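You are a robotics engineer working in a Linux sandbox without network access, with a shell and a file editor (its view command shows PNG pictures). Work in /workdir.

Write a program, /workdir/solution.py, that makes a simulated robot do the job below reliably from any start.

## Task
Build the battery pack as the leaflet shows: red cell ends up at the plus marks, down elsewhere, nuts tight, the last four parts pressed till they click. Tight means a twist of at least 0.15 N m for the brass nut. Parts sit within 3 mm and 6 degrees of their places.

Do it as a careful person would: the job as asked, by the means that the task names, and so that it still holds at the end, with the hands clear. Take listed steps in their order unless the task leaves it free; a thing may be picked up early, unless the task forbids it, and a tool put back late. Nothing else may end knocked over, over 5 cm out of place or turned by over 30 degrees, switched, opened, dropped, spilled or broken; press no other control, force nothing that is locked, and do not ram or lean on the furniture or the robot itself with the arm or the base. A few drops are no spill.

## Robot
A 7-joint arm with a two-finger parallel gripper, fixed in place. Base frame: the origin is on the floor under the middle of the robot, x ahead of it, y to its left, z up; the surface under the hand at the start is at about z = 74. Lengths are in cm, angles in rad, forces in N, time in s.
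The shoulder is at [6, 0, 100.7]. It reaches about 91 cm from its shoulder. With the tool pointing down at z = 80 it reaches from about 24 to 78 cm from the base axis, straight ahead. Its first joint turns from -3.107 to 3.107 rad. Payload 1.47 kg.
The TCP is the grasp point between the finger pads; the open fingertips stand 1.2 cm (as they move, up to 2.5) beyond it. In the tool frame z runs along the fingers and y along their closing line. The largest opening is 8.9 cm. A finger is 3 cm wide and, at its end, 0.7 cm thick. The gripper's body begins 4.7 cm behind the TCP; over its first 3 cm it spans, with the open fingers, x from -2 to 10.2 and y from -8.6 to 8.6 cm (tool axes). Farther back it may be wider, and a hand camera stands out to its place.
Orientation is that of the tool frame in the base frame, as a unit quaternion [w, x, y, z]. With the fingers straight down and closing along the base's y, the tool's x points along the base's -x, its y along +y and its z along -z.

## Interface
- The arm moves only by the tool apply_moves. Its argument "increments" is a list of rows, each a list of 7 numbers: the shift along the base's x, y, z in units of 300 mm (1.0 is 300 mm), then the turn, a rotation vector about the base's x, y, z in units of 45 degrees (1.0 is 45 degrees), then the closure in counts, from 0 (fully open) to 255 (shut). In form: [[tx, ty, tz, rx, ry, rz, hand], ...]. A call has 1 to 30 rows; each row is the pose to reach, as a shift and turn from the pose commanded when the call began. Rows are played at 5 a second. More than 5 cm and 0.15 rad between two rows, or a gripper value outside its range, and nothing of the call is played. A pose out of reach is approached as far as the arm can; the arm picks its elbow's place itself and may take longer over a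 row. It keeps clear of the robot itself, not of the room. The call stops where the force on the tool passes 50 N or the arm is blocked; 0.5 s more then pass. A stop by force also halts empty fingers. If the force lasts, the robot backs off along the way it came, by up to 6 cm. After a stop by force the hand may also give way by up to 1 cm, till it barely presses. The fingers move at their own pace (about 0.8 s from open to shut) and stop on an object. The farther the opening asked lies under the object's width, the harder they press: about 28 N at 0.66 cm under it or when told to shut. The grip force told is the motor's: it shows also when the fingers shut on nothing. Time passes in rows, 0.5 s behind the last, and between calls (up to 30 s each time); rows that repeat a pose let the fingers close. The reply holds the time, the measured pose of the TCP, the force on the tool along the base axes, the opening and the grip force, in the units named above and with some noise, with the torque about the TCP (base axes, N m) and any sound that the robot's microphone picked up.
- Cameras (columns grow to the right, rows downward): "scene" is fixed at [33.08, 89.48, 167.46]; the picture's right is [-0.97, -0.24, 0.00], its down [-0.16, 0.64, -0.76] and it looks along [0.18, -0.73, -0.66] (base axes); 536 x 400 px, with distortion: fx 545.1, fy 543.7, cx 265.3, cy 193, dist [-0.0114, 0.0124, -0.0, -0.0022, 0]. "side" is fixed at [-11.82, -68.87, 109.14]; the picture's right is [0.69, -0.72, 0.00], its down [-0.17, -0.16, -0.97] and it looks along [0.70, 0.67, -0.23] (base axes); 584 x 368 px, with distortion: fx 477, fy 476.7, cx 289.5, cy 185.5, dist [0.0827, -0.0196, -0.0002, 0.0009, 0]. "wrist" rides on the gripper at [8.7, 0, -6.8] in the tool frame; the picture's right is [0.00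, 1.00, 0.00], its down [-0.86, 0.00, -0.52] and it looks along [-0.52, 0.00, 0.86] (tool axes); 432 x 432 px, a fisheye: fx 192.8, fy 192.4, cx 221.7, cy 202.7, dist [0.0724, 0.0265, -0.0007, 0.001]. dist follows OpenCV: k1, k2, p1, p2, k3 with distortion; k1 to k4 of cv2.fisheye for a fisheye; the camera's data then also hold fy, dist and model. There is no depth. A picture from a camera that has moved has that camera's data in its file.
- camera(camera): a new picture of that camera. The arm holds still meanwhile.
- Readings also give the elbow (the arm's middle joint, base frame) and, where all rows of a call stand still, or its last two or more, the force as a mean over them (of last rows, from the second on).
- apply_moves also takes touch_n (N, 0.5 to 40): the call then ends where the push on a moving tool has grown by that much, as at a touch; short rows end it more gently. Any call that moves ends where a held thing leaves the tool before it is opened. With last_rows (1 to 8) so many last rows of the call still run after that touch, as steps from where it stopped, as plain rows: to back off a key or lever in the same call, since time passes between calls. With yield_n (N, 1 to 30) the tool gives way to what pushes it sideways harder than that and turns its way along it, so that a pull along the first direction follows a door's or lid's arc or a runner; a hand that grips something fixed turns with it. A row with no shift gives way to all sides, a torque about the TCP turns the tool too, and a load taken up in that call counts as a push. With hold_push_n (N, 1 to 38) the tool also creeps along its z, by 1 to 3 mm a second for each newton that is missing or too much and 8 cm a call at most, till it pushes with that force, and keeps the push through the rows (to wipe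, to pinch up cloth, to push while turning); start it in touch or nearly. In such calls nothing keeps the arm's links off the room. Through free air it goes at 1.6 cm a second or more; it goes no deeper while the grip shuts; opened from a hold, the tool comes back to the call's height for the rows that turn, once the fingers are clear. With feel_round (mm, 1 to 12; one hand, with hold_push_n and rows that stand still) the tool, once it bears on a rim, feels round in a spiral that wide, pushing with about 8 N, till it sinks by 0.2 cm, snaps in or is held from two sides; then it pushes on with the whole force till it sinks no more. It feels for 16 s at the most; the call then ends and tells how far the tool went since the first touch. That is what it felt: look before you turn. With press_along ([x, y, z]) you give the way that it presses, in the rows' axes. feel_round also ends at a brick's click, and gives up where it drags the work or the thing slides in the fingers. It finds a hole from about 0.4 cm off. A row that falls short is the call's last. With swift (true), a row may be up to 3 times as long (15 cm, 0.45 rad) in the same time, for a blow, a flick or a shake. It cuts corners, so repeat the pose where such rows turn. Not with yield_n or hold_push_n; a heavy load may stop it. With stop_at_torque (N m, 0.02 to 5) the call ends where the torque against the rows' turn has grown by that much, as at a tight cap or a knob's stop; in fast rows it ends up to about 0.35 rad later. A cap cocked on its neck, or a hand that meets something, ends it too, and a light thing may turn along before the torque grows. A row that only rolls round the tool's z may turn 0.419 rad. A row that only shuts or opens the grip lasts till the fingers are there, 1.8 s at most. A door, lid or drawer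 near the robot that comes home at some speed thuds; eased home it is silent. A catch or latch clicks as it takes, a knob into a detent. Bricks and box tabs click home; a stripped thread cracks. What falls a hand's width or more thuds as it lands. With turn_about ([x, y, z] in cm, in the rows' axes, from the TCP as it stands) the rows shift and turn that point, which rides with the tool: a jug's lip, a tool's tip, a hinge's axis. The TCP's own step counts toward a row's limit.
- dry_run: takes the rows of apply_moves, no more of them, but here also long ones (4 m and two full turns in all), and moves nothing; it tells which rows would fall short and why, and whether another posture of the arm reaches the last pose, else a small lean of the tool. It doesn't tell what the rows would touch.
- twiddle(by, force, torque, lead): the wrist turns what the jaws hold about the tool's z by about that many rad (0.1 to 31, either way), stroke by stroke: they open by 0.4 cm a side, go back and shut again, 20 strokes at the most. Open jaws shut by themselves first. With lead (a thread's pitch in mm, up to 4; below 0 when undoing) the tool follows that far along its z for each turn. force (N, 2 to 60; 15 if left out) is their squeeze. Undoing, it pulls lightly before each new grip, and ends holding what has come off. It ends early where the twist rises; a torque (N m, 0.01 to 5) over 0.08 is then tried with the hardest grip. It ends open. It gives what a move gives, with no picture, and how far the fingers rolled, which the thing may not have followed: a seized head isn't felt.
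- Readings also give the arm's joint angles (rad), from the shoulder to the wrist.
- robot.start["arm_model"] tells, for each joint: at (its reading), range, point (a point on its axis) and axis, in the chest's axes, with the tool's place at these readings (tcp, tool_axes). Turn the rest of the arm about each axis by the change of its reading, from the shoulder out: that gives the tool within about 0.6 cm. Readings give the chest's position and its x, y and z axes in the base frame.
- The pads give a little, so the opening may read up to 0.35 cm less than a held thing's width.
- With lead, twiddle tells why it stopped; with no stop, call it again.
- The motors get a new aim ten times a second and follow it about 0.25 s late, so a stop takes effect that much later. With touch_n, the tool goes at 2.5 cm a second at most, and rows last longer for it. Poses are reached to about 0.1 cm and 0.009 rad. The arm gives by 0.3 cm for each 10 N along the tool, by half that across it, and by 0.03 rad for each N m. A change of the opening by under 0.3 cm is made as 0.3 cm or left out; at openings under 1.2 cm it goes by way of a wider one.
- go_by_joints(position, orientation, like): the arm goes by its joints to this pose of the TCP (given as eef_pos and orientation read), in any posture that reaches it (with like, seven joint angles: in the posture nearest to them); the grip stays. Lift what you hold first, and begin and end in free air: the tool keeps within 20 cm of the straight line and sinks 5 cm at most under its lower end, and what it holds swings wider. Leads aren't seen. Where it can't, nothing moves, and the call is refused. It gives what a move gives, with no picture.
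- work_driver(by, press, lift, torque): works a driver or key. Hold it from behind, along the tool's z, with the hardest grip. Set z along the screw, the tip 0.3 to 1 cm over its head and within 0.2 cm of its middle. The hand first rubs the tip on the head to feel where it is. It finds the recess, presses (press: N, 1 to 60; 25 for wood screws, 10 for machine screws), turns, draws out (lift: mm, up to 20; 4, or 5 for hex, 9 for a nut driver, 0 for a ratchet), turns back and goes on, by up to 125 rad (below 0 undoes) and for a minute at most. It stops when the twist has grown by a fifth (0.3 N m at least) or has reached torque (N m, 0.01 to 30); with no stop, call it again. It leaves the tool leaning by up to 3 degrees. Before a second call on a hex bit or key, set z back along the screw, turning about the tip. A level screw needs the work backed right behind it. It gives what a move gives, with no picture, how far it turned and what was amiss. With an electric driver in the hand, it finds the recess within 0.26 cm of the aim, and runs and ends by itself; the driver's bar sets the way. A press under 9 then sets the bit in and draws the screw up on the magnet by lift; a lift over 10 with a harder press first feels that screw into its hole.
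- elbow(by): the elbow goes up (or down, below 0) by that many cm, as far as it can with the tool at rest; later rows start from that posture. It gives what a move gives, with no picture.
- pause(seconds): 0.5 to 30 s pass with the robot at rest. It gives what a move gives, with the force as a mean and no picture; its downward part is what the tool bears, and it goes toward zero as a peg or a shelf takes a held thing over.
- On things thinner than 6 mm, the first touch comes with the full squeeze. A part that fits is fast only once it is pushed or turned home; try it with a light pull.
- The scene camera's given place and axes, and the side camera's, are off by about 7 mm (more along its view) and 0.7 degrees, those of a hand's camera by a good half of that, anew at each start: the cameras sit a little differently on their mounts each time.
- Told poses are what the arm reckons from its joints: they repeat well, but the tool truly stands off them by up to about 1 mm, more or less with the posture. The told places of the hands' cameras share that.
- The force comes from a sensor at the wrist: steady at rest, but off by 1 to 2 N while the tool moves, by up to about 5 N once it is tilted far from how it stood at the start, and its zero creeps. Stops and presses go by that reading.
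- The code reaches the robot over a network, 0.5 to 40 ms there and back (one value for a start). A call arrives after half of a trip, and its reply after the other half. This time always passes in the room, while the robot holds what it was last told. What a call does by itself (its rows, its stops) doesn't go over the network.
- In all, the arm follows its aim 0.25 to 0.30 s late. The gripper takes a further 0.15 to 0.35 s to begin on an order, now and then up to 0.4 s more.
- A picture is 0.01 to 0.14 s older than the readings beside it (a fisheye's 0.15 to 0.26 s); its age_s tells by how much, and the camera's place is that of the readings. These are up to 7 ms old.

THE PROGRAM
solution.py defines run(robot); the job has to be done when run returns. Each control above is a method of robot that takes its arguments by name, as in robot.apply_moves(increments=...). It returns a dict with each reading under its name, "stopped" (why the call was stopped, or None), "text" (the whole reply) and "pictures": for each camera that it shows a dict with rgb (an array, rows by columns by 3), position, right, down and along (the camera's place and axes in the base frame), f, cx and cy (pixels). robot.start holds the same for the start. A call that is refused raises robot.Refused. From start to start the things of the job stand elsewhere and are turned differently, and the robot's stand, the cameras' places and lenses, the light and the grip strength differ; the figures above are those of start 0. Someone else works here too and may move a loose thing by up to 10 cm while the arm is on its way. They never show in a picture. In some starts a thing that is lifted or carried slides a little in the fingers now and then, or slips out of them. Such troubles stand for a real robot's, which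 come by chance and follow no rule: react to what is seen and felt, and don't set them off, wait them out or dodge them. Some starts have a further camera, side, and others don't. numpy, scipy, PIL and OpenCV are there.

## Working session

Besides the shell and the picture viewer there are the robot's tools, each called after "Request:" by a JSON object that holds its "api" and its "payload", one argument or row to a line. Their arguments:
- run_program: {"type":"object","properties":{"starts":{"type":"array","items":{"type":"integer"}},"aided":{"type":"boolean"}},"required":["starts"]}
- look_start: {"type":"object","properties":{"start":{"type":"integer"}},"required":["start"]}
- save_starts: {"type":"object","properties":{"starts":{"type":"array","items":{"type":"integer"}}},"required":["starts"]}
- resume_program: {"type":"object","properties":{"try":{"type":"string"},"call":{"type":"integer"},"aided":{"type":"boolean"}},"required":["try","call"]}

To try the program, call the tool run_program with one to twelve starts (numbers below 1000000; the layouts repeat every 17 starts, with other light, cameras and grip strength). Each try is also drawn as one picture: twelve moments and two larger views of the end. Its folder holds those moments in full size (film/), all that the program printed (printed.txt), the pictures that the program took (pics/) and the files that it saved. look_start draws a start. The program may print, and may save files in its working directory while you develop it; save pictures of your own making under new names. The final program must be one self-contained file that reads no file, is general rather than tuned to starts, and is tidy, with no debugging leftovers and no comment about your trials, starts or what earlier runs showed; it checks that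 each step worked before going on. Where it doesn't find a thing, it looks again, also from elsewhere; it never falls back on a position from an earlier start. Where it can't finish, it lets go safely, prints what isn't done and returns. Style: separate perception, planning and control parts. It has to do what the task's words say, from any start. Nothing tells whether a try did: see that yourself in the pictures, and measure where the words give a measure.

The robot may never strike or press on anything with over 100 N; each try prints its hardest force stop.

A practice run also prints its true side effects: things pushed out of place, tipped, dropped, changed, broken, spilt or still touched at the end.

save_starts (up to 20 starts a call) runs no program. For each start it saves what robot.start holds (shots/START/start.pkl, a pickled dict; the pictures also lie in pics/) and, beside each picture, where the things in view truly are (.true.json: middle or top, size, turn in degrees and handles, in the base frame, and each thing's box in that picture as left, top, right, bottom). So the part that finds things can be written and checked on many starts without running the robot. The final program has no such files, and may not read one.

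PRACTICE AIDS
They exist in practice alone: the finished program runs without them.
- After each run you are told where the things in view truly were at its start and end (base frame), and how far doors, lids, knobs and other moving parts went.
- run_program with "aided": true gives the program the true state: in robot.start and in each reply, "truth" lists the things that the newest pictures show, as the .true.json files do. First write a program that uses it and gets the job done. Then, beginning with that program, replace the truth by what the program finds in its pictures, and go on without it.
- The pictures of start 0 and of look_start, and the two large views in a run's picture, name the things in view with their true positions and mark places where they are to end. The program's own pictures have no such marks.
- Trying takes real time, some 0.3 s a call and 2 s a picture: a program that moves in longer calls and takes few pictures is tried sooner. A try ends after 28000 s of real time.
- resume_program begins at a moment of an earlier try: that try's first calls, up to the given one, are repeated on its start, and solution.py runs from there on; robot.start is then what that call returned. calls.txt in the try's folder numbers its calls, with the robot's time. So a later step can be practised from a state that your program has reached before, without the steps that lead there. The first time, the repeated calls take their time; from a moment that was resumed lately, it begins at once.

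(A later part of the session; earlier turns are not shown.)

```bash
cd /workdir && cat src/00_head.py src/10_kit.py
```

```text
"""Builds the battery pack of the leaflet: cells, contact plate, nuts, circuit board, case, cap and fuse.

The file has five parts: geometry, the shapes of the kit, perception, planning and control.
Lengths are in cm, angles in rad, forces in N; poses are 4 x 4 matrices in the robot's base frame.
"""
import contextlib
import functools
import itertools
from dataclasses import dataclass, replace

import cv2
import numpy as np
from numpy.linalg import inv, norm
from scipy.spatial.transform import Rotation

# ======================================================================================================
# Geometry
# ======================================================================================================

X, Y, Z = np.eye(3)


def vec(*values):
    return np.array(values, float)


def unit(v):
    return v / (norm(v, axis=-1, keepdims=True) + 1e-12)


def wrap(angle):
    return (angle + np.pi) % (2 * np.pi) - np.pi


def rot(rotvec):
    rotvec = np.array(rotvec, float)
    return Rotation.from_rotvec(rotvec.reshape(-1, 3)).as_matrix().reshape(*rotvec.shape, 3)


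def rotvec_of(matrix):
    return Rotation.from_matrix(matrix).as_rotvec()


def about(axis, angles):
    """Rotation matrices about an axis, one for each angle."""
    return rot(np.multiply.outer(angles, axis))


def pose(position=(0, 0, 0), rotation=np.eye(3)):
    T = np.zeros(np.broadcast_shapes(np.shape(position)[:-1], rotation.shape[:-2]) + (4, 4))
    T[..., :3, :3], T[..., :3, 3], T[..., 3, 3] = rotation, position, 1
    return T


def turn(axis, angles):
    return pose(rotation=about(axis, angles))


def apply(T, points):
    """Points moved by a pose, or by each pose of a stack."""
    if T.ndim == 2:
        return np.asarray(points, float) @ T[:3, :3].T + T[:3, 3]
    return points @ T[..., :3, :3].swapaxes(-1, -2) + T[..., None, :3, 3]


def moved(T, shift=(0, 0, 0), rotvec=(0, 0, 0)):
    """T shifted along, and turned in place about, the base's axes."""
    return pose(T[..., :3, 3] + shift, rot(rotvec) @ T[..., :3, :3])


def difference(T, start):
    """Shift and rotation vector that take `start` to T."""
    return np.r_[T[:3, 3] - start[:3, 3], rotvec_of(T[:3, :3] @ start[:3, :3].T)]


def apart(T, other):
    """The distance and the angle between two poses."""
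    return norm(difference(T, other).reshape(2, 3), axis=1)


def angle_between(a, b):
    return np.arctan2(norm(np.cross(a, b), axis=-1), (a * b).sum(-1))


def swing(a, b):
    """Rotation vector of the shortest turn from direction a to direction b."""
    return unit(np.cross(a, b)) * angle_between(a, b)[..., None]


def heading(v):
    return np.arctan2(v[..., 1], v[..., 0])


def middle_of(points):
    return (points.min(0) + points.max(0)) / 2


def spaced(low, high, step):
    return np.linspace(low, high, max(2, int(np.ceil((high - low) / step)) + 1))


class Box:
    """A block along its owner's axes. `look` names its colour; without one it is not searched for."""

    def __init__(self, x, y, z, look=None):
        spans = [(-s / 2, s / 2) if np.isscalar(s) else sorted(s) for s in (x, y, z)]
        self.low, self.high = np.array(spans, float).T
        self.look, self.flat = look, (self.low == self.high).any()

    def outline(self, eye, step):
        """Points of the outline seen from `eye`, with the directions along it and out of it.

        Edges beside a face that shows as a mere sliver are left out, as the picture blurs the two sides together.
        """
        facing = [eye < self.low, eye > self.high]
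        ends = [self.low, self.high]
        rows = [np.zeros((0, 9))]
        for k, a, b in itertools.product(range(3), (0, 1), (0, 1)):
            i, j = (k + 1) % 3, (k + 2) % 3
            length = self.high[k] - self.low[k]
            count = int(length / step)
            if facing[a][i] != facing[b][j] and count:
                edge = np.zeros((count, 9))
                edge[:, k] = self.low[k] + length * (np.arange(count) + 1) / (count + 1)
                edge[:, [i, j, 3 + k, 6 + i, 6 + j]] = ends[a][i], ends[b][j], 1, 2 * a - 1, 2 * b - 1
                face, across = (i, j) if facing[a][i] else (j, i)
                breadth = (self.high - self.low)[across] * np.abs(unit(eye - edge[:, :3])[:, face]) / step
                rows.append(edge[(breadth < 0.25) | (breadth > 1.4)])
        return np.vstack(rows)

    def hides(self, eye, points):
        way = points - eye
        way[np.abs(way) < 1e-9] = 1e-9
        margin = np.minimum(0.01, (self.high - self.low) / 2)
        a, b = (self.low + margin - eye) / way, (self.high - margin - eye) / way
        enter, leave = np.minimum(a, b).max(1), np.maximum(a, b).min(1)
        return (enter < leave) & (enter < 1) & (leave > 0)

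    def distance(self, points):
        beyond = np.maximum(self.low - points, points - self.high)
        return norm(np.maximum(beyond, 0), axis=-1) + np.minimum(beyond.max(-1), 0)

    def surface(self, step):
        grid = np.stack(np.meshgrid(*[spaced(a, b, step) for a, b in zip(self.low, self.high)]), -1).reshape(-1, 3)
        return grid[self.distance(grid) > -1e-6]


class Rod:
    """A cylinder along its owner's z; with no length it is a disc that is seen from the `side` only."""

    def __init__(self, diameter, z, look=None, at=(0, 0), side=1):
        self.radius, self.at, self.look, self.side = diameter / 2, vec(*at), look, side
        self.flat = np.isscalar(z)
        self.z = (z, z) if self.flat else sorted(z)

    def outline(self, eye, step):
        count = max(10, int(2 * np.pi * self.radius / step))
        angles = np.arange(count) * 2 * np.pi / count
        radial = np.c_[np.cos(angles), np.sin(angles), np.zeros(count)]
        axis = vec(*self.at, 0)
        rim = axis + self.radius * radial
        if self.flat:
            disc = np.c_[rim + self.z[0] * Z, np.cross(Z, radial), radial]
            return disc[unit(eye - disc[:, :3])[:, 2] * self.side > 0.3]
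        wall_seen = ((eye - rim) * radial).sum(1) > 0
        rows = []
        for z, sign in zip(self.z, (-1, 1)):
            edge = np.c_[rim + z * Z, np.cross(Z, radial), radial + sign * Z]
            rows.append(edge[wall_seen != ((eye[2] - z) * sign > 0)])
        away = norm(eye[:2] - self.at)
        if away > self.radius:
            heights = spaced(*self.z, step / unit(vec(away, eye[2] - np.mean(self.z)))[0])[1:-1]
            for sign in (-1, 1):
                out = rot(Z * (heading(eye - axis) + sign * np.arccos(self.radius / away)))[:, 0]
                line = np.tile(np.r_[axis + self.radius * out, Z, out], (len(heights), 1))
                line[:, 2] = heights
                rows.append(line)
        return np.vstack(rows)

    def hides(self, eye, points):
        if self.flat:
            return np.zeros(len(points), bool)
        way = points - eye
        way[np.abs(way) < 1e-9] = 1e-9
        off = eye[:2] - self.at
        square, along = (way[:, :2] ** 2).sum(1), way[:, :2] @ off
        root = np.sqrt(np.maximum(along ** 2 - square * (off @ off - (self.radius - 0.01) ** 2), 0))
        a, b = (self.z[0] + 0.01 - eye[2]) / way[:, 2], (self.z[1] - 0.01 - eye[2]) / way[:, 2]
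        enter = np.maximum((-along - root) / square, np.minimum(a, b))
        leave = np.minimum((-along + root) / square, np.maximum(a, b))
        return (enter < leave) & (enter < 1) & (leave > 0)

    def distance(self, points):
        across = norm(points[..., :2] - self.at, axis=-1) - self.radius
        along = np.maximum(self.z[0] - points[..., 2], points[..., 2] - self.z[1])
        return np.hypot(np.maximum(across, 0), np.maximum(along, 0)) + np.minimum(np.maximum(across, along), 0)

    def surface(self, step):
        angles = spaced(0, 2 * np.pi, min(0.8, step / self.radius))[:-1]
        ring = self.at + self.radius * np.c_[np.cos(angles), np.sin(angles)]
        rings = [np.c_[ring, np.full(len(ring), z)] for z in spaced(*self.z, step)]
        return np.vstack(rings + [[[*self.at, z] for z in self.z]])


class Shape:
    """A rigid thing made of boxes and rods."""

    def __init__(self, *solids):
        self.solids = solids
        self.points = np.vstack([s.surface(0.7) for s in solids])
        self.middle = middle_of(self.points)
        self.radius = norm(self.points - self.middle, axis=1).max()

    def fine_points(self):
        return np.vstack([s.surface(0.15) for s in self.solids])

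    def hides(self, eye, points):
        return np.any([s.hides(eye, points) for s in self.solids], axis=0)

    def distance(self, points):
        return np.min([s.distance(points) for s in self.solids], axis=0)

    def outline(self, eye, step):
        """The unhidden outline rows of all coloured solids, and the index of the solid of each row.

        A solid has no outline in front of another one of the same colour.
        """
        def distinct(solid):
            rows = solid.outline(eye, step)
            for other in self.solids:
                if other is not solid and other.look == solid.look and not other.flat:
                    rows = rows[~other.hides(eye, 2 * rows[:, :3] - eye)]
            return rows

        parts = [(i, distinct(s)) for i, s in enumerate(self.solids) if s.look]
        rows = np.vstack([r for _, r in parts])
        owner = np.concatenate([np.full(len(r), i) for i, r in parts])
        free = ~self.hides(eye, rows[:, :3])
        return rows[free], owner[free]


# ======================================================================================================
# The shapes of the hand and of the kit
# ======================================================================================================

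FULL_OPENING = 8.87
GRIP_GAP = 1.1
CAMERA_IN_TOOL = pose((8.626, 0.043, -6.747), rot((-0.426, -0.426, 1.5283)))


def finger_reach(opening):
    """How far the fingertips stand beyond the TCP; they swing on links of 5.5 cm."""
    return float(np.sqrt(5.5 ** 2 - (opening / 2 - 0.9) ** 2) - 3.0)


def finger_pair(x, y, z, look=None):
    return [Box(x, (side * y[0], side * y[1]), z, look) for side in (-1, 1)]


@functools.cache
def finger_pads(opening):
    """The pads as the hand camera sees them; the plain boxes mask where they meet their links."""
    half, tip = opening / 2 + 0.035, finger_reach(opening) - 0.1
    return Shape(*finger_pair(3.0, (half, half + 0.74), (tip - 3.3, tip), "dark"),
                 *finger_pair(4.0, (half + 0.4, half + 2), (-6, tip - 1.9)),
                 *finger_pair(4.0, (half - 0.5, half + 2), (-6, tip - 3.1)))


@functools.cache
def hand_screen(opening):
    """What the hand hides from its own camera, with a small margin."""
    half, tip = opening / 2, finger_reach(opening)
    return Shape(Box(8, 12, (-14, -4.9)),
                 *finger_pair(3.4, (half - 0.05, half + 0.9), (tip - 4.5, tip + 0.15)),
                 *finger_pair(2.2, (half, half + 1.8), (tip - 4.5, tip - 1.5)),
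                 *finger_pair(3.4, (half - 1.0, half + 2.8), (-6, tip - 4.0)),
                 *finger_pair(2.0, (0, half + 7), (-8, tip - 5.6)))


@functools.cache
def finger_points(width):
    """Points around the room that the fingers take as they shut on a thing of this width, the tips first."""
    inner, outer, tip = width / 2 + 0.15, (width + GRIP_GAP) / 2, finger_reach(width)
    solids = [(box, 0.5) for box in finger_pair(3.0, (inner, outer + 0.75), (tip - 4, tip))]
    solids += [(box, 0.6) for box in finger_pair(1.8, (outer + 0.9, outer + 1.45), (tip - 4, tip - 1.05))]
    solids += [(box, 1.0) for box in finger_pair(2.9, (inner - 0.6, outer + 2.6), (-4.7, tip - 4))]
    points = np.vstack([box.surface(step) for box, step in solids])
    return points[np.argsort(-points[:, 2], kind="stable")]


HAND_BODY = np.vstack([solid.surface(1.8) for solid in (
    Box(5.2, 15, (-12, -4.7)), Box((2.6, 7.2), 2, (-14, -9)), Box((7.2, 11), 3.2, (-10.2, -6.2)),
    Box((-7.5, 4.5), 9, (-24, -12)))])

POCKETS = [(2.35 * column, y) for y in (1.3, -1.3) for column in range(-2, 3)]
STUDS = [(-6.6, 0), (6.6, 0)]

# The holder's frame lies on the bench: x to the right as seen from the front, y to the back.
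HOLDER_TOP = Shape(Box(16.15, 5.5, (1.7, 3.1)), *[Rod(2.07, 3.1, "dark", at) for at in POCKETS],
                   *[Rod(0.5, (3.1, 9.45), "grey", at) for at in STUDS])
HOLDER = Shape(*HOLDER_TOP.solids, Box(22.9, 10.8, (0, 0.85)), Box(20.9, 8.9, (0.85, 1.68)),
               Box(16.9, 6.2, (1.7, 1.7), "grey"))
RACK_HOLE = Shape(Rod(3.2, (0, 2.5)))
CELL = Shape(Rod(1.76, (-3.25, 1.95), "blue"), Rod(1.76, (1.95, 3.18), "red"),
             Rod(0.67, 3.2, "white"), Rod(1.47, -3.25, "bright", side=-1))
PLATE = Shape(Box(15.38, 4.89, (0, 0.6), "white"), *[Rod(0.66, 0.6, "dark", at) for at in STUDS],
              *[Rod(0.6, (0.6, 1.7), at=(x, 0)) for x in (-3.3, 3.3)])
NUT = Shape(Rod(2.22, (-0.38, 0.75), "yellow"), Rod(1.2, (-0.72, -0.38), "yellow"),
            Rod(0.62, 0.75, "dark"), Rod(0.62, -0.72, "dark", side=-1))
BOARD = Shape(Box(8.2, 4.02, (0, 0.2), "green"), Box(2.9, 2.0, (0.2, 1.3)), Box(2.88, 1.98, (1.3, 1.3), "bright"),
              *[Box((x - 0.33, x + 0.33), (y - 0.33, y + 0.33), (0.2, 0.2), "red")
                for x in (-3.5, 3.5) for y in (-1.4, 1.4)])
CASE = Shape(Box(16.63, 5.95, (0, 8.63), "green"), Box((-0.46, 2.86), 2.34, (8.63, 10.02), "black"),
             Box((-6.78, -3.22), 1.58, (8.63, 10.0), "black"))
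CAP = Shape(Box(4.0, 3.03, (0, 1.62), "red"))
FUSE = Shape(Box(2.88, 0.85, (1.22, 3.36), "yellow"),
             *[Box((x - 0.42, x + 0.42), 0.1, (0.02, 1.21), "grey") for x in (-0.8, 0.8)])

PLATE_STRIPS = [Shape(*[Box((x - 0.4, x + 0.4), 3.7, (0.62, 0.62), look) for x, _ in POCKETS[:5]])
                for look in ("dark", "bright")]
BOARD_FITTINGS = Shape(*BOARD.solids[2:])
CAP_HOLLOW = Shape(Box(3.4, 2.45, (0, 0), "dark"))
NUT_SHOULDER = Shape(Rod(1.22, -0.39, "dark", side=-1))


@dataclass(eq=False)
class Pinch:
    """Two opposite faces that the fingers can take: those of a box, which may be turned, across one of its axes."""
    box: Box
    axis: int
    cost: float = 0.0
    rotvec: tuple = (0, 0, 0)

    @property
    def width(self):
        return float((self.box.high - self.box.low)[self.axis])


@dataclass(eq=False)
class Kind:
    name: str
    count: int
    shape: Shape
    colours: tuple          # the colours that it is found by, the main one first
    rests: list             # the orientations in which it can stand or lie
    wobble: float           # how far it may lean from these
    twins: np.ndarray       # the turns that make no difference to it
    pinches: list
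    flips: tuple = ()       # the turns, in units of pi, after which it looks nearly, but not quite, the same
    sure: float = 0.72      # how well it fits from close by, unlike things that only resemble it
    marks: tuple = ()       # the shapes that tell its top from its underside, where the outline does not
    tipping: tuple = ()     # the tilts from which it topples on toward upright

    @property
    def flat(self):
        return bool(np.ptp(self.body[:, 2]) < 1)

    def paint(self):
        """For each of its colours, grey and black included, the points of the surface that have it."""
        solids = {c: [s for s in self.shape.solids if s.look == c] for c in (*self.colours, "grey", "black")}
        return {colour: np.vstack([s.surface(self.shape.radius / 4) for s in group])
                for colour, group in solids.items() if group}

    def body(self):
        """The points of the surface that it is found by."""
        return np.vstack([self.paint[colour] for colour in self.colours])


UPRIGHT, PROPPED, LYING, OVERTURNED = about(X, vec(0, 0.7, np.pi / 2, np.pi))
ROLLING = about(Y, np.pi / 2)
ONE_WAY, TWO_WAYS, ALL_ROUND = (turn(Z, np.arange(n) * 2 * np.pi / n) for n in (1, 2, 24))

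KINDS = {kind.name: kind for kind in (
    Kind("case", 1, CASE, ("green",), [UPRIGHT, LYING], 0.06, ONE_WAY,
         [Pinch(Box(5, 6.0, (4.5, 8.65)), 1), Pinch(Box((-0.5, 2.9), 2.34, (8.65, 10.05)), 0, 0.5)],
         flips=(X, Y, Z), sure=0.5),
    Kind("plate", 1, PLATE, ("white",), [UPRIGHT], 0.2, TWO_WAYS,
         [Pinch(Box(15.4, 4.93, (-0.1, 0.6)), 1)] +
         [Pinch(Box((x - 0.3, x + 0.3), 0.3, (0.6, 1.7)), 0, 2.5) for x in (-3.3, 3.3)] +
         [Pinch(Box(15.4, (-2.23 * side, 2.48 * side), (0.6, 1.1)), 1, 5.0, X * side * 0.43) for side in (-1, 1)],
         marks=PLATE_STRIPS, tipping=(1.3,)),
    Kind("board", 1, BOARD, ("green",), [UPRIGHT], 0.2, TWO_WAYS,
         [Pinch(Box(2.82, 2.0, (0.2, 1.3)), k) for k in (0, 1)] + [Pinch(Box(8.2, 4.02, (-0.3, 0.2)), 1, 0.7)] +
         [Pinch(Box(0.8, 3.36, (0.2, 1.3)), 1, 5.0, Z * side * np.pi / 4) for side in (-1, 1)],
         sure=0.6, marks=(BOARD_FITTINGS,), tipping=(1.3,)),
    Kind("cap", 1, CAP, ("red",), [UPRIGHT, LYING, ROLLING], 0.1, TWO_WAYS,
         [Pinch(Box(4.1, 3.07, (0, 1.7)), k) for k in (0, 1)], marks=(CAP_HOLLOW,), tipping=(np.pi / 2,)),
    Kind("fuse", 1, FUSE, ("yellow",), [LYING, UPRIGHT], 0.15, TWO_WAYS,
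         [Pinch(Box(2.92, 0.85, (1.25, 3.35)), k) for k in (0, 1)], flips=(X, Y / 2, -Y / 2)),
    Kind("cell", 10, CELL, ("blue", "red"), [UPRIGHT, ROLLING], 0.02, ALL_ROUND,
         [Pinch(Box(0.6, 1.82, 6.4), 1), Pinch(Box(1.2, 6.5, 1.2), 1, 2.0, X * np.pi / 2)], flips=(X,), sure=0.5),
    Kind("nut", 2, NUT, ("yellow",), [UPRIGHT, ROLLING], 0.04, ALL_ROUND,
         [Pinch(Box(0.6, 2.22, (-0.6, 0.75)), 1), Pinch(Box(0.7, (-0.72, 0.75), 0.7), 1, 1.0, X * np.pi / 2)],
         sure=0.78, marks=(NUT_SHOULDER,), tipping=(0.7, 1.9)))}


@dataclass(eq=False)
class Seat:
    """Where a part belongs. Heights are counted from there."""
    name: str
    kind: Kind
    base: str               # the kind of thing in whose frame the pose is given
    pose: np.ndarray
    mouth: float            # where the part begins to go in
    release: float          # where it is let go
    button: tuple = None    # the point of the part that is pressed till it clicks
    push: float = 0.0       # the force that it takes to get it down to where it is let go
    drop: float = 0.0       # how far it then sinks by itself


def cell_seat(index):
    """The leaflet marks the first, third and fifth pocket of each row with a plus."""
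    row, column = divmod(index, 5)
    return Seat(f"cell {column + 1} of the {('back', 'front')[row]} row", KINDS["cell"], "holder",
                pose((*POCKETS[index], 4.5), about(X, np.pi * (column % 2))), 1.85, 1.3, drop=1.3)


CELL_SEATS = [cell_seat(index) for index in range(10)]
PLATE_SEAT = Seat("the contact plate", KINDS["plate"], "holder", pose(Z * 7.8), 1.7, 0.0)
NUT_SEATS = [Seat(f"the {side} nut", KINDS["nut"], "holder", pose((*at, 9.75)), 0.5, 0.0)
             for side, at in zip(("left", "right"), STUDS)]
CLICK_SEATS = [Seat("the circuit board", KINDS["board"], "plate", pose(Z * 0.88), 0.82, 0.17, (0, 0, 1.3)),
               Seat("the case", KINDS["case"], "holder", pose(Z * 1.94), 8.1, 0.13, (0.3, 0, 10.05)),
               Seat("the cap", KINDS["cap"], "case", pose((1.2, 0, 8.7)), 1.35, 0.21, (0, 0, 1.75)),
               Seat("the fuse", KINDS["fuse"], "case", pose((-5, 0, 8.8)), 1.25, 0.52, (0, 0, 3.35), push=16)]
THREAD_PITCH = 0.1
TIGHT_NUT_HEIGHT = 9.13
TIGHT_TORQUE = 0.21
```

```bash
cd /workdir && cat src/20_vision.py src/30_find.py | head -620
```

```text
# ======================================================================================================
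# Perception: pictures, and fitting shapes to their edges
# ======================================================================================================

BENCH_TINT = vec(1.24, 1.0, 0.72)


def likeness(look, rgb):
    """How much colours look like the named one; it falls across the outline of a thing of that colour."""
    r, g, b = np.moveaxis(np.log(np.maximum(rgb, 0) + 12), -1, 0)
    if look == "red":
        return np.minimum(r - g, 0.9)
    if look == "blue":
        return b - r
    if look == "green":
        return g - 0.7 * r - 0.3 * b
    if look == "yellow":
        return np.minimum(1.5 * g - 0.5 * r - b, 1.0)
    if look == "white":
        return b - 0.75 * r
    if look == "grey":
        return 0.7 * b - r
    return (r + g + b) / (3 if look == "bright" else -3)


def tints(rgb):
    """Red over green, green over blue and brightness, all as logarithms."""
    r, g, b = np.moveaxis(np.log(np.maximum(rgb, 0) + 6), -1, 0)
    return r - g, g - b, (r + g + b) / 3


def colour_masks(rgb):
    """Which pixels have the colour of which kind of part."""
    red, yellow, light = tints(rgb)
    return {"red": (red > 0.62) & (yellow < 0.6),
            "blue": (yellow < 0.04) & (red + yellow < -0.04),
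            "green": (red < -0.02) & (yellow > 0.12),
            "yellow": (yellow > 0.36 + 0.9 * red) & (red > 0.05) & (red < 0.55),
            "wood": (red > 0.12) & (red < 0.5) & (yellow > 0.22) & (yellow < 0.7),
            "grey": (np.abs(red - 0.06) < 0.16) & (np.abs(yellow - 0.05) < 0.18),
            "black": (np.abs(red - 0.06) < 0.16) & (np.abs(yellow - 0.05) < 0.2) & (light < 4.7),
            "white": (np.abs(red - 0.03) < 0.1) & (np.abs(yellow - 0.08) < 0.15) & (light > 4.3)}


def filled(mask, convex=False):
    """The patches of a mask without their holes and, if `convex`, without their notches."""
    patches = np.zeros(mask.shape, np.uint8)
    for contour in cv2.findContours(np.uint8(mask), cv2.RETR_EXTERNAL, cv2.CHAIN_APPROX_SIMPLE)[0]:
        cv2.fillPoly(patches, [cv2.convexHull(contour) if convex else contour], 1)
    return patches


def look_up(image, pixels):
    """The values of an image at the nearest whole pixels."""
    column, row = np.moveaxis(np.clip(pixels + 0.5, 0, vec(*image.shape[1::-1]) - 1).astype(int), -1, 0)
    return image[row, column]


class Mount:
    """What is known of one camera: its true pose relative to the told one, and its colour balance."""

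    def __init__(self):
        self.offset = np.eye(4)
        self.gain = np.ones(3)


class View:
    """One picture with its camera. A picture of the hand camera also knows the hand's pose and opening."""

    def __init__(self, picture, mount, tool=None, opening=None):
        axes = np.array([picture["right"], picture["down"], picture["along"]], float).T
        self.told = pose(picture["position"], rot(rotvec_of(axes)))
        self.mount, self.tool, self.opening = mount, tool, opening
        self.focal = vec(picture["f"], picture.get("fy", picture["f"]))
        self.centre = vec(picture["cx"], picture["cy"])
        self.dist = np.array(picture.get("dist", np.zeros(5)), float)
        self.fisheye = picture.get("model") == "fisheye"
        self.image = cv2.GaussianBlur(np.asarray(picture["rgb"], np.float32), (0, 0), 0.6)

    @property
    def pose(self):
        return self.told @ self.mount.offset

    @property
    def eye(self):
        return self.pose[:3, 3]

    def project(self, points):
        x, y, z = np.moveaxis(apply(inv(self.pose), points), -1, 0)
        k = self.dist
        if self.fisheye:
            radius = np.hypot(x, y) + 1e-12
            angle = np.arctan2(radius, z)
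            scale = angle * np.polyval([*k[3::-1], 1], angle ** 2) / radius
            u, v = x * scale, y * scale
        else:
            x, y = np.clip([x, y] / np.maximum(z, 1e-3), -1.2, 1.2)
            square = x * x + y * y
            scale = np.polyval([k[4], k[1], k[0], 1], square)
            u = x * scale + 2 * k[2] * x * y + k[3] * (square + 2 * x * x)
            v = y * scale + k[2] * (square + 2 * y * y) + 2 * k[3] * x * y
        return np.stack([u, v], -1) * self.focal + self.centre

    def in_frame(self, pixels, border=4):
        size = vec(*self.image.shape[1::-1])
        inside = ((pixels > border) & (pixels < size - 1 - border)).all(-1)
        if self.fisheye:
            inside &= norm((pixels - self.centre) / self.focal, axis=-1) < 1.15
        return inside

    def colours(self, pixels):
        grid = pixels.astype(np.float32)
        found = cv2.remap(self.image, grid[..., 0], grid[..., 1], cv2.INTER_CUBIC, borderMode=cv2.BORDER_REPLICATE)
        return found * self.mount.gain.astype(np.float32)

    def covered(self, things):
        """Which pixels the (shape, pose) pairs cover."""
        mask = np.zeros(self.image.shape[:2], np.uint8)
        for shape, T in things:
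            for solid in shape.solids:
                pixels = np.clip(self.project(apply(T, solid.surface(3))), -1e4, 1e4)
                cv2.fillConvexPoly(mask, cv2.convexHull(np.int32(pixels + 0.5)), 1)
        return mask

    def clear(self):
        """Which pixels show the room, and not the hand or the rim of the lens."""
        hand = [] if self.tool is None else [(hand_screen(self.opening), self.tool)]
        return self.in_frame(np.indices(self.image.shape[1::-1]).T) & (self.covered(hand) == 0)

    def gaps(self):
        """For each colour, how far each pixel is from a patch of it; the fittings of green parts count as green."""
        patches = {colour: filled(mask & self.clear, colour == "green")
                   for colour, mask in colour_masks(self.image * self.mount.gain).items()}
        return {colour: cv2.convertScaleAbs(cv2.distanceTransform(1 - patch, cv2.DIST_L2, 3))
                for colour, patch in patches.items()}

    def sees(self, points, others=(), with_hand=True):
        """Which points are in the frame and hidden neither by the hand nor by the (shape, pose) pairs."""
        seen = self.in_frame(self.project(points))
        if with_hand and self.tool is not None:
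            others = [*others, (hand_screen(self.opening), self.tool)]
        eye = self.eye
        rays = unit(points - eye)
        for shape, T in others:
            if (norm(np.cross(apply(T, shape.middle) - eye, rays), axis=1) < shape.radius).any():
                back = inv(T)
                seen &= ~shape.hides(apply(back, eye), apply(back, points))
        return seen


@dataclass
class Edges:
    """Outline points of a shape in one view, matched to the picture."""
    points: np.ndarray     # in the base frame
    slopes: np.ndarray     # pixels outward for each cm that a point moves
    misses: np.ndarray     # pixels outward from a point to the edge in the picture
    weights: np.ndarray    # 0 where no edge was found
    owners: np.ndarray     # index of the solid


def match_edges(view, shape, T, reach, others=(), with_hand=True):
    """Search the picture across the shape's outline, up to `reach` pixels to each side.

    No edge can be expected where the outline runs in front of another thing of the same shape and colours.
    """
    eye = apply(inv(T), view.eye)
    rows, owners = shape.outline(eye, 2.5 * norm(eye - shape.middle) / view.focal[0])
    points = apply(T, rows[:, :3])
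    seen = view.sees(2 * points - view.eye, [other for other in others if other[0] is shape], False)
    seen = (seen | np.array([s.flat for s in shape.solids])[owners]) & view.sees(points, others, with_hand)
    points, rows, owners = points[seen], rows[seen], owners[seen]
    if not len(points):
        return Edges(points, points, np.zeros(0), np.zeros(0), owners)
    pixels = view.project(points)
    jacobian = np.stack([view.project(points + 0.01 * axis) - pixels for axis in (X, Y, Z)], -1) / 0.01
    along, out = (np.einsum("nij,nj->ni", jacobian, rows[:, k:k + 3] @ T[:3, :3].T) for k in (3, 6))
    normals = unit(np.c_[-along[:, 1], along[:, 0]])
    normals *= np.where((normals * out).sum(1) < 0, -1, 1)[:, None]

    offsets = np.arange(-np.ceil(reach) - 2, np.ceil(reach) + 2.1, 0.5)
    strips = view.colours(pixels[:, None] + offsets[:, None] * normals[:, None])
    like = np.zeros(strips.shape[:2])
    for i in np.unique(owners):
        like[owners == i] = likeness(shape.solids[i].look, strips[owners == i])
    change = norm(strips[:, 2:] - strips[:, :-2], axis=-1)
    before, here, after = change[:, 2:-4], change[:, 3:-3], change[:, 4:-2]
    drop = like[:, :-8] - like[:, 8:]
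    strength = np.clip(drop / 0.25, 0, 1) * here / (here + 3) * ((here >= before) & (here > after))
    best = np.argmax(strength * np.exp(-0.7 * (offsets[4:-4] / reach) ** 2), axis=1)
    pick = np.arange(len(best)), best
    fine = 0.25 * (after[pick] - before[pick]) / np.maximum(2 * here[pick] - before[pick] - after[pick], 1e-6)
    weights = np.where(strength[pick] > 0.15, strength[pick], 0)
    misses = np.where(weights > 0, offsets[4:-4][best] + fine, 0)
    return Edges(points, np.einsum("ni,nij->nj", normals, jacobian), misses, weights, owners)


def robust(edges, reach):
    return edges.weights / (1 + (edges.misses / (0.35 * reach)) ** 2) ** 2


def levers(edges, origin):
    """Pixels outward for each cm of shift and each rad of turn about the origin."""
    return np.c_[edges.slopes, np.cross(edges.points - origin, edges.slopes)]


@dataclass
class Fit:
    pose: np.ndarray
    score: float           # share of the visible outline that lies on an edge of the right colour
    count: int             # number of visible outline points


def fit_shape(views, shape, guess, slack, reaches=(8, 7, 6, 5, 4, 3, 3, 2), others=(), axes=np.eye(3)):
    """Move a shape from the guessed pose till its outline lies on the edges in all views.

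    `slack` is how far the guess may be off along and about each of the `axes`.
    """
    frame = np.kron(np.eye(2), axes)
    stiffness = frame @ np.diag(4 / np.maximum(slack, 1e-5) ** 2) @ frame.T
    T = guess
    for reach in reaches:
        normal, pull = stiffness.copy(), stiffness @ difference(guess, T)
        for view in views:
            edges = match_edges(view, shape, T, reach, others)
            rows, weights = levers(edges, T[:3, 3]), robust(edges, reach) * min(1, (3 / reach) ** 2)
            normal += rows.T * weights @ rows
            pull += rows.T @ (weights * edges.misses)
        step = np.linalg.solve(normal, pull)
        T = moved(T, step[:3], step[3:])
    return rate_shape(views, shape, T, others)


def rate_shape(views, shape, T, others=()):
    matches = [match_edges(view, shape, T, 2, others) for view in views]
    hits = np.concatenate([(e.weights > 0) * np.exp(-(e.misses / 1.3) ** 4) for e in matches])
    return Fit(T, float(hits.sum() / (len(hits) + 2)), len(hits))


def calibrate(views, holder):
    """Find how the hand camera sits on its mount, from the fingers and the holder; returns the holder's pose."""
    mount = views[0].mount
    stiffness = np.diag(1 / vec(2, 2, 2, 0.001, 0.001, 0.2, 0.5, 0.5, 0.5, 0.02, 0.02, 0.02) ** 2)
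    guess = holder
    mount.offset = np.eye(4)
    for reach in np.repeat((12, 10, 9, 8, 6, 5, 4, 3, 2), 3):
        normal = stiffness.copy()
        pull = stiffness @ np.r_[difference(guess, holder), difference(np.eye(4), mount.offset)]
        for view in views:
            to_camera = np.kron(np.eye(2), view.pose[:3, :3])
            for shape, T, share in ((HOLDER, holder, 1.0), (finger_pads(view.opening), view.tool, 0.3)):
                edges = match_edges(view, shape, T, reach, with_hand=shape is HOLDER)
                rows = np.c_[levers(edges, T[:3, 3]) * (shape is HOLDER), -levers(edges, view.eye) @ to_camera]
                weights = share * robust(edges, reach)
                normal += rows.T * weights @ rows
                pull += rows.T @ (weights * edges.misses)
        step = np.linalg.solve(normal, pull)
        holder = moved(holder, step[:3], step[3:6])
        mount.offset = mount.offset @ pose(step[6:9], rot(step[9:]))
    return holder


# ======================================================================================================
# Perception: finding things on the bench
# ======================================================================================================

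NOMINAL_BENCH = 74.0


def balance_colours(view):
    """Set the camera's gains so that the bench, which fills most of the picture's middle, has its usual tint."""
    rows, columns = view.image.shape[:2]
    middle = view.image[rows // 5:rows * 3 // 5, columns // 4:columns * 3 // 4].reshape(-1, 3) + 1
    warmth = middle[:, 0] / middle[:, 2]
    bench = middle[np.abs(warmth / np.percentile(warmth, 60) - 1) < 0.1]
    view.mount.gain = BENCH_TINT / np.median(bench / bench[:, 1:2], axis=0)


class Raster:
    """A level grid of points over a rectangle in the xy plane of a frame."""

    def __init__(self, frame, x, y, step):
        self.frame, self.corner, self.step = frame, vec(x[0], y[0]), step
        columns, rows = np.meshgrid(np.arange(*x, step), np.arange(*y, step))
        self.points = apply(frame, np.stack([columns, rows, 0 * rows], -1))

    def place(self, cell, yaw=0.0, height=0.0):
        """The pose at a (column, row) of the grid."""
        return self.frame @ pose((*(self.corner + self.step * vec(*cell)), height), rot(Z * yaw))

    def cells(self, points):
        """The (column, row) under each point."""
        return (apply(inv(self.frame), points)[..., :2] - self.corner) / self.step

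    def heap(self, points, spread=0.0):
        """The map of the points' heights over the grid, each spread out that far."""
        heights = np.zeros(self.points.shape[:2], np.float32)
        column, row = np.clip(self.cells(points) + 0.5, 0, vec(*heights.shape[::-1]) - 1).astype(int).T
        np.maximum.at(heights, (row, column), points[:, 2] - self.frame[2, 3])
        return cv2.dilate(heights, disc(spread / self.step))

    def depth(self, mask):
        """How far each point of the grid lies inside the mask."""
        return self.step * cv2.distanceTransform(np.pad(np.uint8(mask), 1), cv2.DIST_L2, 5)[1:-1, 1:-1]

    def picture(self, view, height):
        """The view's colours at the grid's points, lifted by `height`, and where they are in the frame."""
        pixels = view.project(self.points + Z * height)
        return view.colours(pixels), view.in_frame(pixels)


def spot_holder(view, near=(0, 0), within=95):
    """The pose of the best dark rectangle in a wooden frame, or None if the view shows no such thing."""
    balance_colours(view)
    raster = Raster(pose((*near, NOMINAL_BENCH)), (-within, within), (-within, within), 0.4)
    rgb, valid = raster.picture(view, 2.7)
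    red, yellow, light = tints(rgb)
    wood = valid & (red > 0.12) & (red < 0.6) & (yellow > 0.2)
< truncated lines 322-327 >
... 60):
        x = np.abs(across * np.cos(yaw) + down * np.sin(yaw))
        y = np.abs(down * np.cos(yaw) - across * np.sin(yaw))
        beyond = np.maximum(x - 8.3, y - 2.95)
        inner, ring = beyond < 0, (beyond > 0.3) & (beyond < 1.8)
        score = cv2.filter2D(np.float32(dark), -1, inner / inner.sum()) * \
            cv2.filter2D(np.float32(wood), -1, ring / ring.sum())
        _, peak, _, cell = cv2.minMaxLoc(score)
        if peak > best:
            best, found = peak, raster.place(cell, yaw)
    if found is not None and found[:2, 1] @ found[:2, 3] < 0:
        found = found @ turn(Z, np.pi)
    return found


def confirm_holder(view):
    """The holder's rough pose, if its whole outline shows in a view of the hand camera; else None."""
    guess = spot_holder(view, view.eye[:2], 40)
    if guess is None:
        return None
    fit = fit_shape([view], HOLDER, guess, [1, 1, 1, 0.02, 0.02, 0.1], (10, 8, 7, 6, 5, 4, 3, 2))
    return guess if fit.score > 0.5 else None


def disc(radius):
    span = np.arange(-int(radius), int(radius) + 1)
    return np.uint8(np.hypot(*np.meshgrid(span, span)) <= radius)


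def colour_votes(views, raster, colour, heights, known=()):
    """For each point of the raster, lifted by each of the heights, the share of the views that show the colour there.

    What the `known` (shape, pose) pairs cover does not count.
    """
    shown, seen = np.zeros((2, *np.shape(heights), *raster.points.shape[:2]), np.float32)
    for view in views:
        free = 1 - cv2.dilate(view.covered(known), disc(1))
        trust, hits = view.clear * (0.4 + 0.6 * free), free * (view.gaps[colour] == 0)
        nearness = (30 / norm(raster.points - view.eye, axis=-1)) ** 2
        for level, height in np.ndenumerate(heights):
            pixels = view.project(raster.points + Z * height)
            weight = nearness * look_up(trust, pixels)
            shown[level] += weight * look_up(hits, pixels)
            seen[level] += weight
    return shown / (seen + 0.3)


def peaks(votes, spacing, least, count):
    """Up to `count` cells with the highest votes, `spacing` cells apart."""
    found = []
    for _ in range(count):
        _, peak, _, cell = cv2.minMaxLoc(votes)
        if peak < least:
            break
        found.append(cell)
        cv2.circle(votes, cell, int(spacing), 0, cv2.FILLED)
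    return found


def nearest_views(views, point, count=6):
    showing = [view for view in views if look_up(view.clear, view.project(point))]
    return sorted(showing, key=lambda view: norm(view.eye - point))[:count]


def stands_tall(kind, rotation):
    """Whether this is a standing cell, whose foot a rack may hide."""
    return kind.name == "cell" and abs(rotation[2, 2]) > 0.9


def patch_misfit(view, clouds, colours):
    """How badly each cloud of points fits the view's patches of these colours: it should fill one, but not jut out."""
    pixels = view.project(clouds)
    gaps = np.min([look_up(view.gaps[colour], pixels) for colour in colours], axis=0)
    gaps = np.minimum(gaps * norm(view.eye - clouds[0, 0]) / view.focal[0], 1.0)
    centred = pixels - pixels.mean(1, keepdims=True)
    areas = np.sqrt(np.abs(np.linalg.det(centred.swapaxes(1, 2) @ centred)))
    return np.where(look_up(view.clear, pixels), gaps, 0.03).mean(1) + 0.08 * (1 - areas / areas.max())


def lay_in_patches(views, kind, rest, wobble, spot):
    """A pose, resting near a spot, in which the part lies within patches of its colours in most views, or None."""
    random = np.random.default_rng(0)
    middle = middle_of(kind.body)
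    points = random.permutation(kind.body - middle) @ rest.T
    foot = points[:, 2].min()
    shown = points[points[:, 2] > foot + (1.9 if stands_tall(kind, rest) else -1)][:50]
    spread = vec(*[0.25 * kind.shape.radius] * 2, 0.6, wobble, wobble, 0.4)
    guesses = np.r_[spot - Z * foot, 0, 0, 0] + np.outer(np.arange(12) * np.pi / 6, np.eye(6)[5])
    for scale in np.geomspace(1, 0.05, 16):
        steps = scale * spread * random.normal(size=(144, 6))
        steps[::2] += (1 - scale) * np.subtract(*random.choice(guesses, (2, 72)))
        guesses = np.vstack([guesses, guesses.repeat(12, 0) + steps])
        poses = pose(guesses[:, :3], rot(guesses[:, 3:] * (1, 1, 0)) @ about(Z, guesses[:, 5]))
        misfits = np.sort([patch_misfit(view, apply(poses, shown), kind.colours) for view in views], axis=0)
        misfits = np.average(misfits, 0, np.minimum(np.arange(len(views), 0, -1) ** 2, 7))
        height = apply(poses, points)[..., 2].min(1) - spot[2]
        lean, astray = norm(guesses[:, 3:5], axis=1), norm(guesses[:, :2] - spot[:2], axis=1) / kind.shape.radius
        oddness = np.maximum(-0.2 * height, 0.02 * height) + 0.01 * lean + 0.05 * (lean ** 4 + astray ** 4)
        order = np.argsort(misfits + oddness)
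        guesses = guesses[order[:12]]
    return poses[order[0]] @ pose(rotation=rest) @ pose(-middle) if misfits[order[0]] < 0.35 else None


@dataclass(eq=False)
class Part:
    kind: Kind
    pose: np.ndarray
    score: float = 1.0
    evidence: int = 0       # how many points of its outline could be seen
    proof: float = None     # its best score from close by, once it has been examined
    seated: bool = False
    failures: int = 0

    @property
    def middle(self):
        return apply(self.pose, self.kind.shape.middle)

    @property
    def points(self):
        return apply(self.pose, self.kind.shape.points)

    @property
    def suspect(self):
        """Whether it may be some other thing."""
        return self.proof is not None and self.proof < self.kind.sure

    @property
    def overturned(self):
        return self.kind.name != "cell" and self.pose[2, 2] < -0.6

    def distance(self, other):
        """The gap to another part; below 0 where they would overlap."""
        return min(a.kind.shape.distance(apply(inv(a.pose), np.vstack([b.points, b.points.mean(0)]))).min()
                   for a, b in ((self, other), (other, self)))


def colour_share(views, kind, T, others):
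    """The share of the part's visible surface that has the right colour, as a mean over its colours."""
    shares = []
    for colour, points in kind.paint.items():
        points = apply(T, points)
        right = np.concatenate([look_up(view.gaps[colour], view.project(points))[
            view.sees(points, [*others, (kind.shape, T)])] < 2.5 for view in views])
        shares.append((right.sum() + 1) / (len(right) + 2))
    return np.mean(shares)


def fit_part(views, kind, guess, bench, others=()):
    """The part whose outline fits the views best near the guessed pose, rated by outline and colour.

    If it fits nearly as well level on the bench, it is taken to be so.
    """
    middle = apply(guess, kind.shape.middle)
    views = nearest_views(views, middle) or views[-1:]
    if stands_tall(kind, guess):
        others = [*others, (RACK_HOLE, pose((*middle[:2], bench)))]
    wobble = max(kind.wobble, np.arccos(np.abs(guess[2, :3]).max().clip(0, 1)))
    fit = fit_shape(views, kind.shape, guess, [0.8] * 3 + [wobble] * 2 + [0.3], others=others)
    up = max(np.vstack([fit.pose[:3, :3].T, -fit.pose[:3, :3].T]), key=lambda axis: axis[2])
    middle = apply(fit.pose, kind.shape.middle)
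    level = pose(middle, rot(swing(up, Z))) @ pose(-middle) @ fit.pose
    level = moved(level, Z * (bench - apply(level, kind.shape.points)[:, 2].min()))
    if fit.score > 0.1 and norm(apply(level - fit.pose, kind.shape.points), axis=1).max() < 2.2 - 1.5 * fit.score:
        flat = fit_shape(views, kind.shape, level, [0.8, 0.8, 0.003, 0, 0, 0.3], (6, 4, 3, 3, 2), others)
        fit = flat if flat.score > fit.score - 0.06 else fit
    sunk = apply(fit.pose, kind.shape.points)[:, 2].min() < bench - 0.6
    on_its_head = kind.name in ("case", "fuse") and fit.pose[2, 2] < -0.7
    trust = min(1, 0.2 + colour_share(views, kind, fit.pose, others)) / (2 if sunk or on_its_head else 1)
    return Part(kind, fit.pose, fit.score * trust, fit.count)


def fit_either_way(views, kind, guess, bench, others):
    """Fit a part, and then settle which way round it is."""
    first = fit_part(views, kind, guess, bench, others)
    middle = middle_of(kind.body)
    ways = [first.pose @ pose(middle, rot(np.pi * flip)) @ pose(-middle) for flip in (0 * X, *kind.flips)]
    again = [fit_part(views, kind, T, bench, others) for T in ways if first.score > 0.08]
    return max([first, *again], key=lambda part: part.score)


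def settle_side(views, part, bench, others):
    """The part as it is or turned over, whichever agrees better with the marks that close views show on it."""
    def merit(side):
        fits = [rate_shape(views, marks, side.pose, [*others, (kind.shape, side.pose)]) for marks in kind.marks]
        return side.score + (sum(fit.score for fit in fits) - 0.33 if fits[0].count > 10 else 0)

    kind = part.kind
    if not kind.marks:
        return part
    middle = middle_of(kind.shape.solids[0].surface(1))
    turned = part.pose @ pose(middle, OVERTURNED) @ pose(-middle)
    return max(part, fit_part(views, kind, turned, bench, others), key=merit)


def glance(view, part, others):
    """Where on its support a single view shows a part to be."""
    return fit_shape([view], part.kind.shape, part.pose, [0.5, 0.5, 0, 0, 0, 0.1], others=others)


def grip_depth(kind, held, opening):
    """How far a held part could slide along the fingers before it leaves them."""
    points = apply(held, kind.shape.points)
    return min(3.0, finger_reach(opening) - points[np.abs(points[:, 0]) < 1.6, 2].min(initial=2.0))


def fit_in_hand(view, kind, held):
    """The pose, in the tool's frame, of a part that may have slid and swivelled between the pads."""
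    slides = np.arange(0, max(grip_depth(kind, held, view.opening), 0.1), 0.4)
    fits = [fit_shape([view], kind.shape, view.tool @ moved(held, Z * slide), [0.1, 0.02, 0.4, 0.01, 0.07, 0.01],
                      (10, 8, 6, 4, 3, 3, 2), axes=view.tool[:3, :3]) for slide in slides]
    fit = max(fits, key=lambda fit: fit.score - 0.03 * apart(fit.pose, view.tool @ held)[0])
    now = inv(view.tool) @ fit.pose
    return now if fit.score > 0.35 and norm(apply(now - held, kind.body), axis=1).max() > 0.15 else held


def search(views, kind, raster, allowed, others):
    """Yield the parts of a kind that the views may show resting on the allowed cells of the raster."""
    size = min(kind.shape.radius, 1.3 if kind.name == "cell" else 6) / raster.step
    for rest in kind.rests + [PROPPED] * kind.flat:
        tall = np.ptp(kind.shape.points @ rest[2])
        votes = colour_votes(views, raster, kind.colours[0], 0.5 + tall * vec(0.4, 0.6)).min(0)
        votes = cv2.GaussianBlur(votes, (0, 0), size / 4) - 0.8 * cv2.GaussianBlur(votes, (0, 0), 1.2 * size)
        for cell in peaks(votes * allowed, 1.5 * size, 0.06, 2 * kind.count + 2):
            spot = raster.place(cell)[:3, 3]
            near = nearest_views(views, spot + Z * tall / 2)
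            if len(near) > 1 and all(shape is not kind.shape or norm(T[:2, 3] - spot[:2]) > 1 for shape, T in others):
                guess = lay_in_patches(near, kind, rest, kind.wobble, spot)
                if guess is not None:
                    yield fit_either_way(near, kind, guess, spot[2], others)


def search_strays(views, kind, raster, allowed, others):
    """Yield the parts of a kind that may lie anyhow, also on top of things, where the views show unexplained colour."""
    size = min(kind.shape.radius, 4) / raster.step
    heights = np.arange(0.5, 14, 1.0)
    votes = colour_votes(views, raster, kind.colours[0], heights, others if kind.name == "cell" else [
        (shape, T) for shape, T in others if shape.solids[0].look == kind.colours[0]])
    votes = np.array([cv2.GaussianBlur(layer ** 2, (0, 0), size / 4) for layer in votes])
    for cell in peaks(votes.max(0) * allowed, size, 0.12, 3):
        middle = raster.place(cell, height=heights[votes[:, cell[1], cell[0]].argmax()])[:3, 3]
        near = nearest_views(views, middle)
        for rest in kind.rests * (len(near) > 1):
            guess = lay_in_patches(near, kind, rest, 0.4, middle - Z * np.ptp(kind.body @ rest[2]) / 2)
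            if guess is not None:
                yield fit_either_way(near, kind, guess, raster.frame[2, 3], others)


def leaflet_heights(views, raster):
    """The heights of the leaflets over the raster: big white sheets behind the work that lean back."""
    white = sum(colour_votes(views, raster, colour, 0) for colour in ("white", "green")) > 0.5
    white = np.uint8(white & (apply(inv(raster.frame), raster.points)[..., 1] > 5))
    white = cv2.morphologyEx(white, cv2.MORPH_CLOSE, disc(1 / raster.step))
    white = cv2.morphologyEx(filled(white), cv2.MORPH_OPEN, np.ones([int(6 / raster.step) * 2 + 1] * 2))
    heights = np.zeros(white.shape, np.float32)
    for contour in cv2.findContours(white, cv2.RETR_EXTERNAL, cv2.CHAIN_APPROX_SIMPLE)[0]:
        sheet = cv2.dilate(cv2.drawContours(0 * white, [contour], 0, 1, cv2.FILLED), disc(1.2 / raster.step))
        corners = np.array([raster.place(c)[:3, 3] for c in cv2.approxPolyDP(contour, 1 / raster.step, True)[:, 0]])
        sides = np.roll(corners, -1, 0) - corners
        inward = np.cross(sides, Z) * np.sign(np.cross(sides, corners)[:, 2].sum())
        front = np.argmax((inward * unit(corners * (1, 1, 0))).sum(1))
        behind = (raster.points - corners[front]) @ unit(inward[front])
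        heights = np.maximum(heights, sheet * np.clip(1.75 * (behind + 0.8), 0, 27))
    return np.float32(heights)


def relief(views, raster, known):
    """The heights of low things that are not among the known (shape, pose) pairs.

    The pictures of an edge fall on each other only when they are laid into the plane at that edge's height.
    """
    levels = np.arange(0, 2.9, 0.4)
    weights = np.full((len(levels), *raster.points.shape[:2]), 0.5)
    slopes = np.zeros((2, *weights.shape))
    for view in views:
        usable = view.clear & (cv2.dilate(view.covered(known), disc(4)) == 0)
        nearness = (30 / norm(raster.points - view.eye, axis=-1).clip(30)) ** 2
        for level, height in enumerate(levels):
            pixels = view.project(raster.points + Z * height)
            light = np.log(view.colours(pixels)[..., 1].clip(0) + 12)
            slope = np.array(np.gradient(cv2.GaussianBlur(light, (0, 0), 0.6) - cv2.GaussianBlur(light, (0, 0), 2.5)))
            slopes[:, level] += nearness * look_up(usable, pixels) * slope / (norm(slope, axis=0) + 0.03)
            weights[level] += nearness * look_up(view.clear, pixels)
    agreement = np.array([cv2.GaussianBlur(a ** 2, (0, 0), 1.0) for a in norm(slopes, axis=0) / weights])
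    best = agreement.max(0)
    edge = (best > 0.05) & (best > 0.55 * cv2.dilate(best, disc(0.8 / raster.step)))
    wide = np.array([cv2.GaussianBlur(a ** 2, (0, 0), 2.0) for a in agreement])
    return np.float32(edge * levels[wide.argmax(0)])
```

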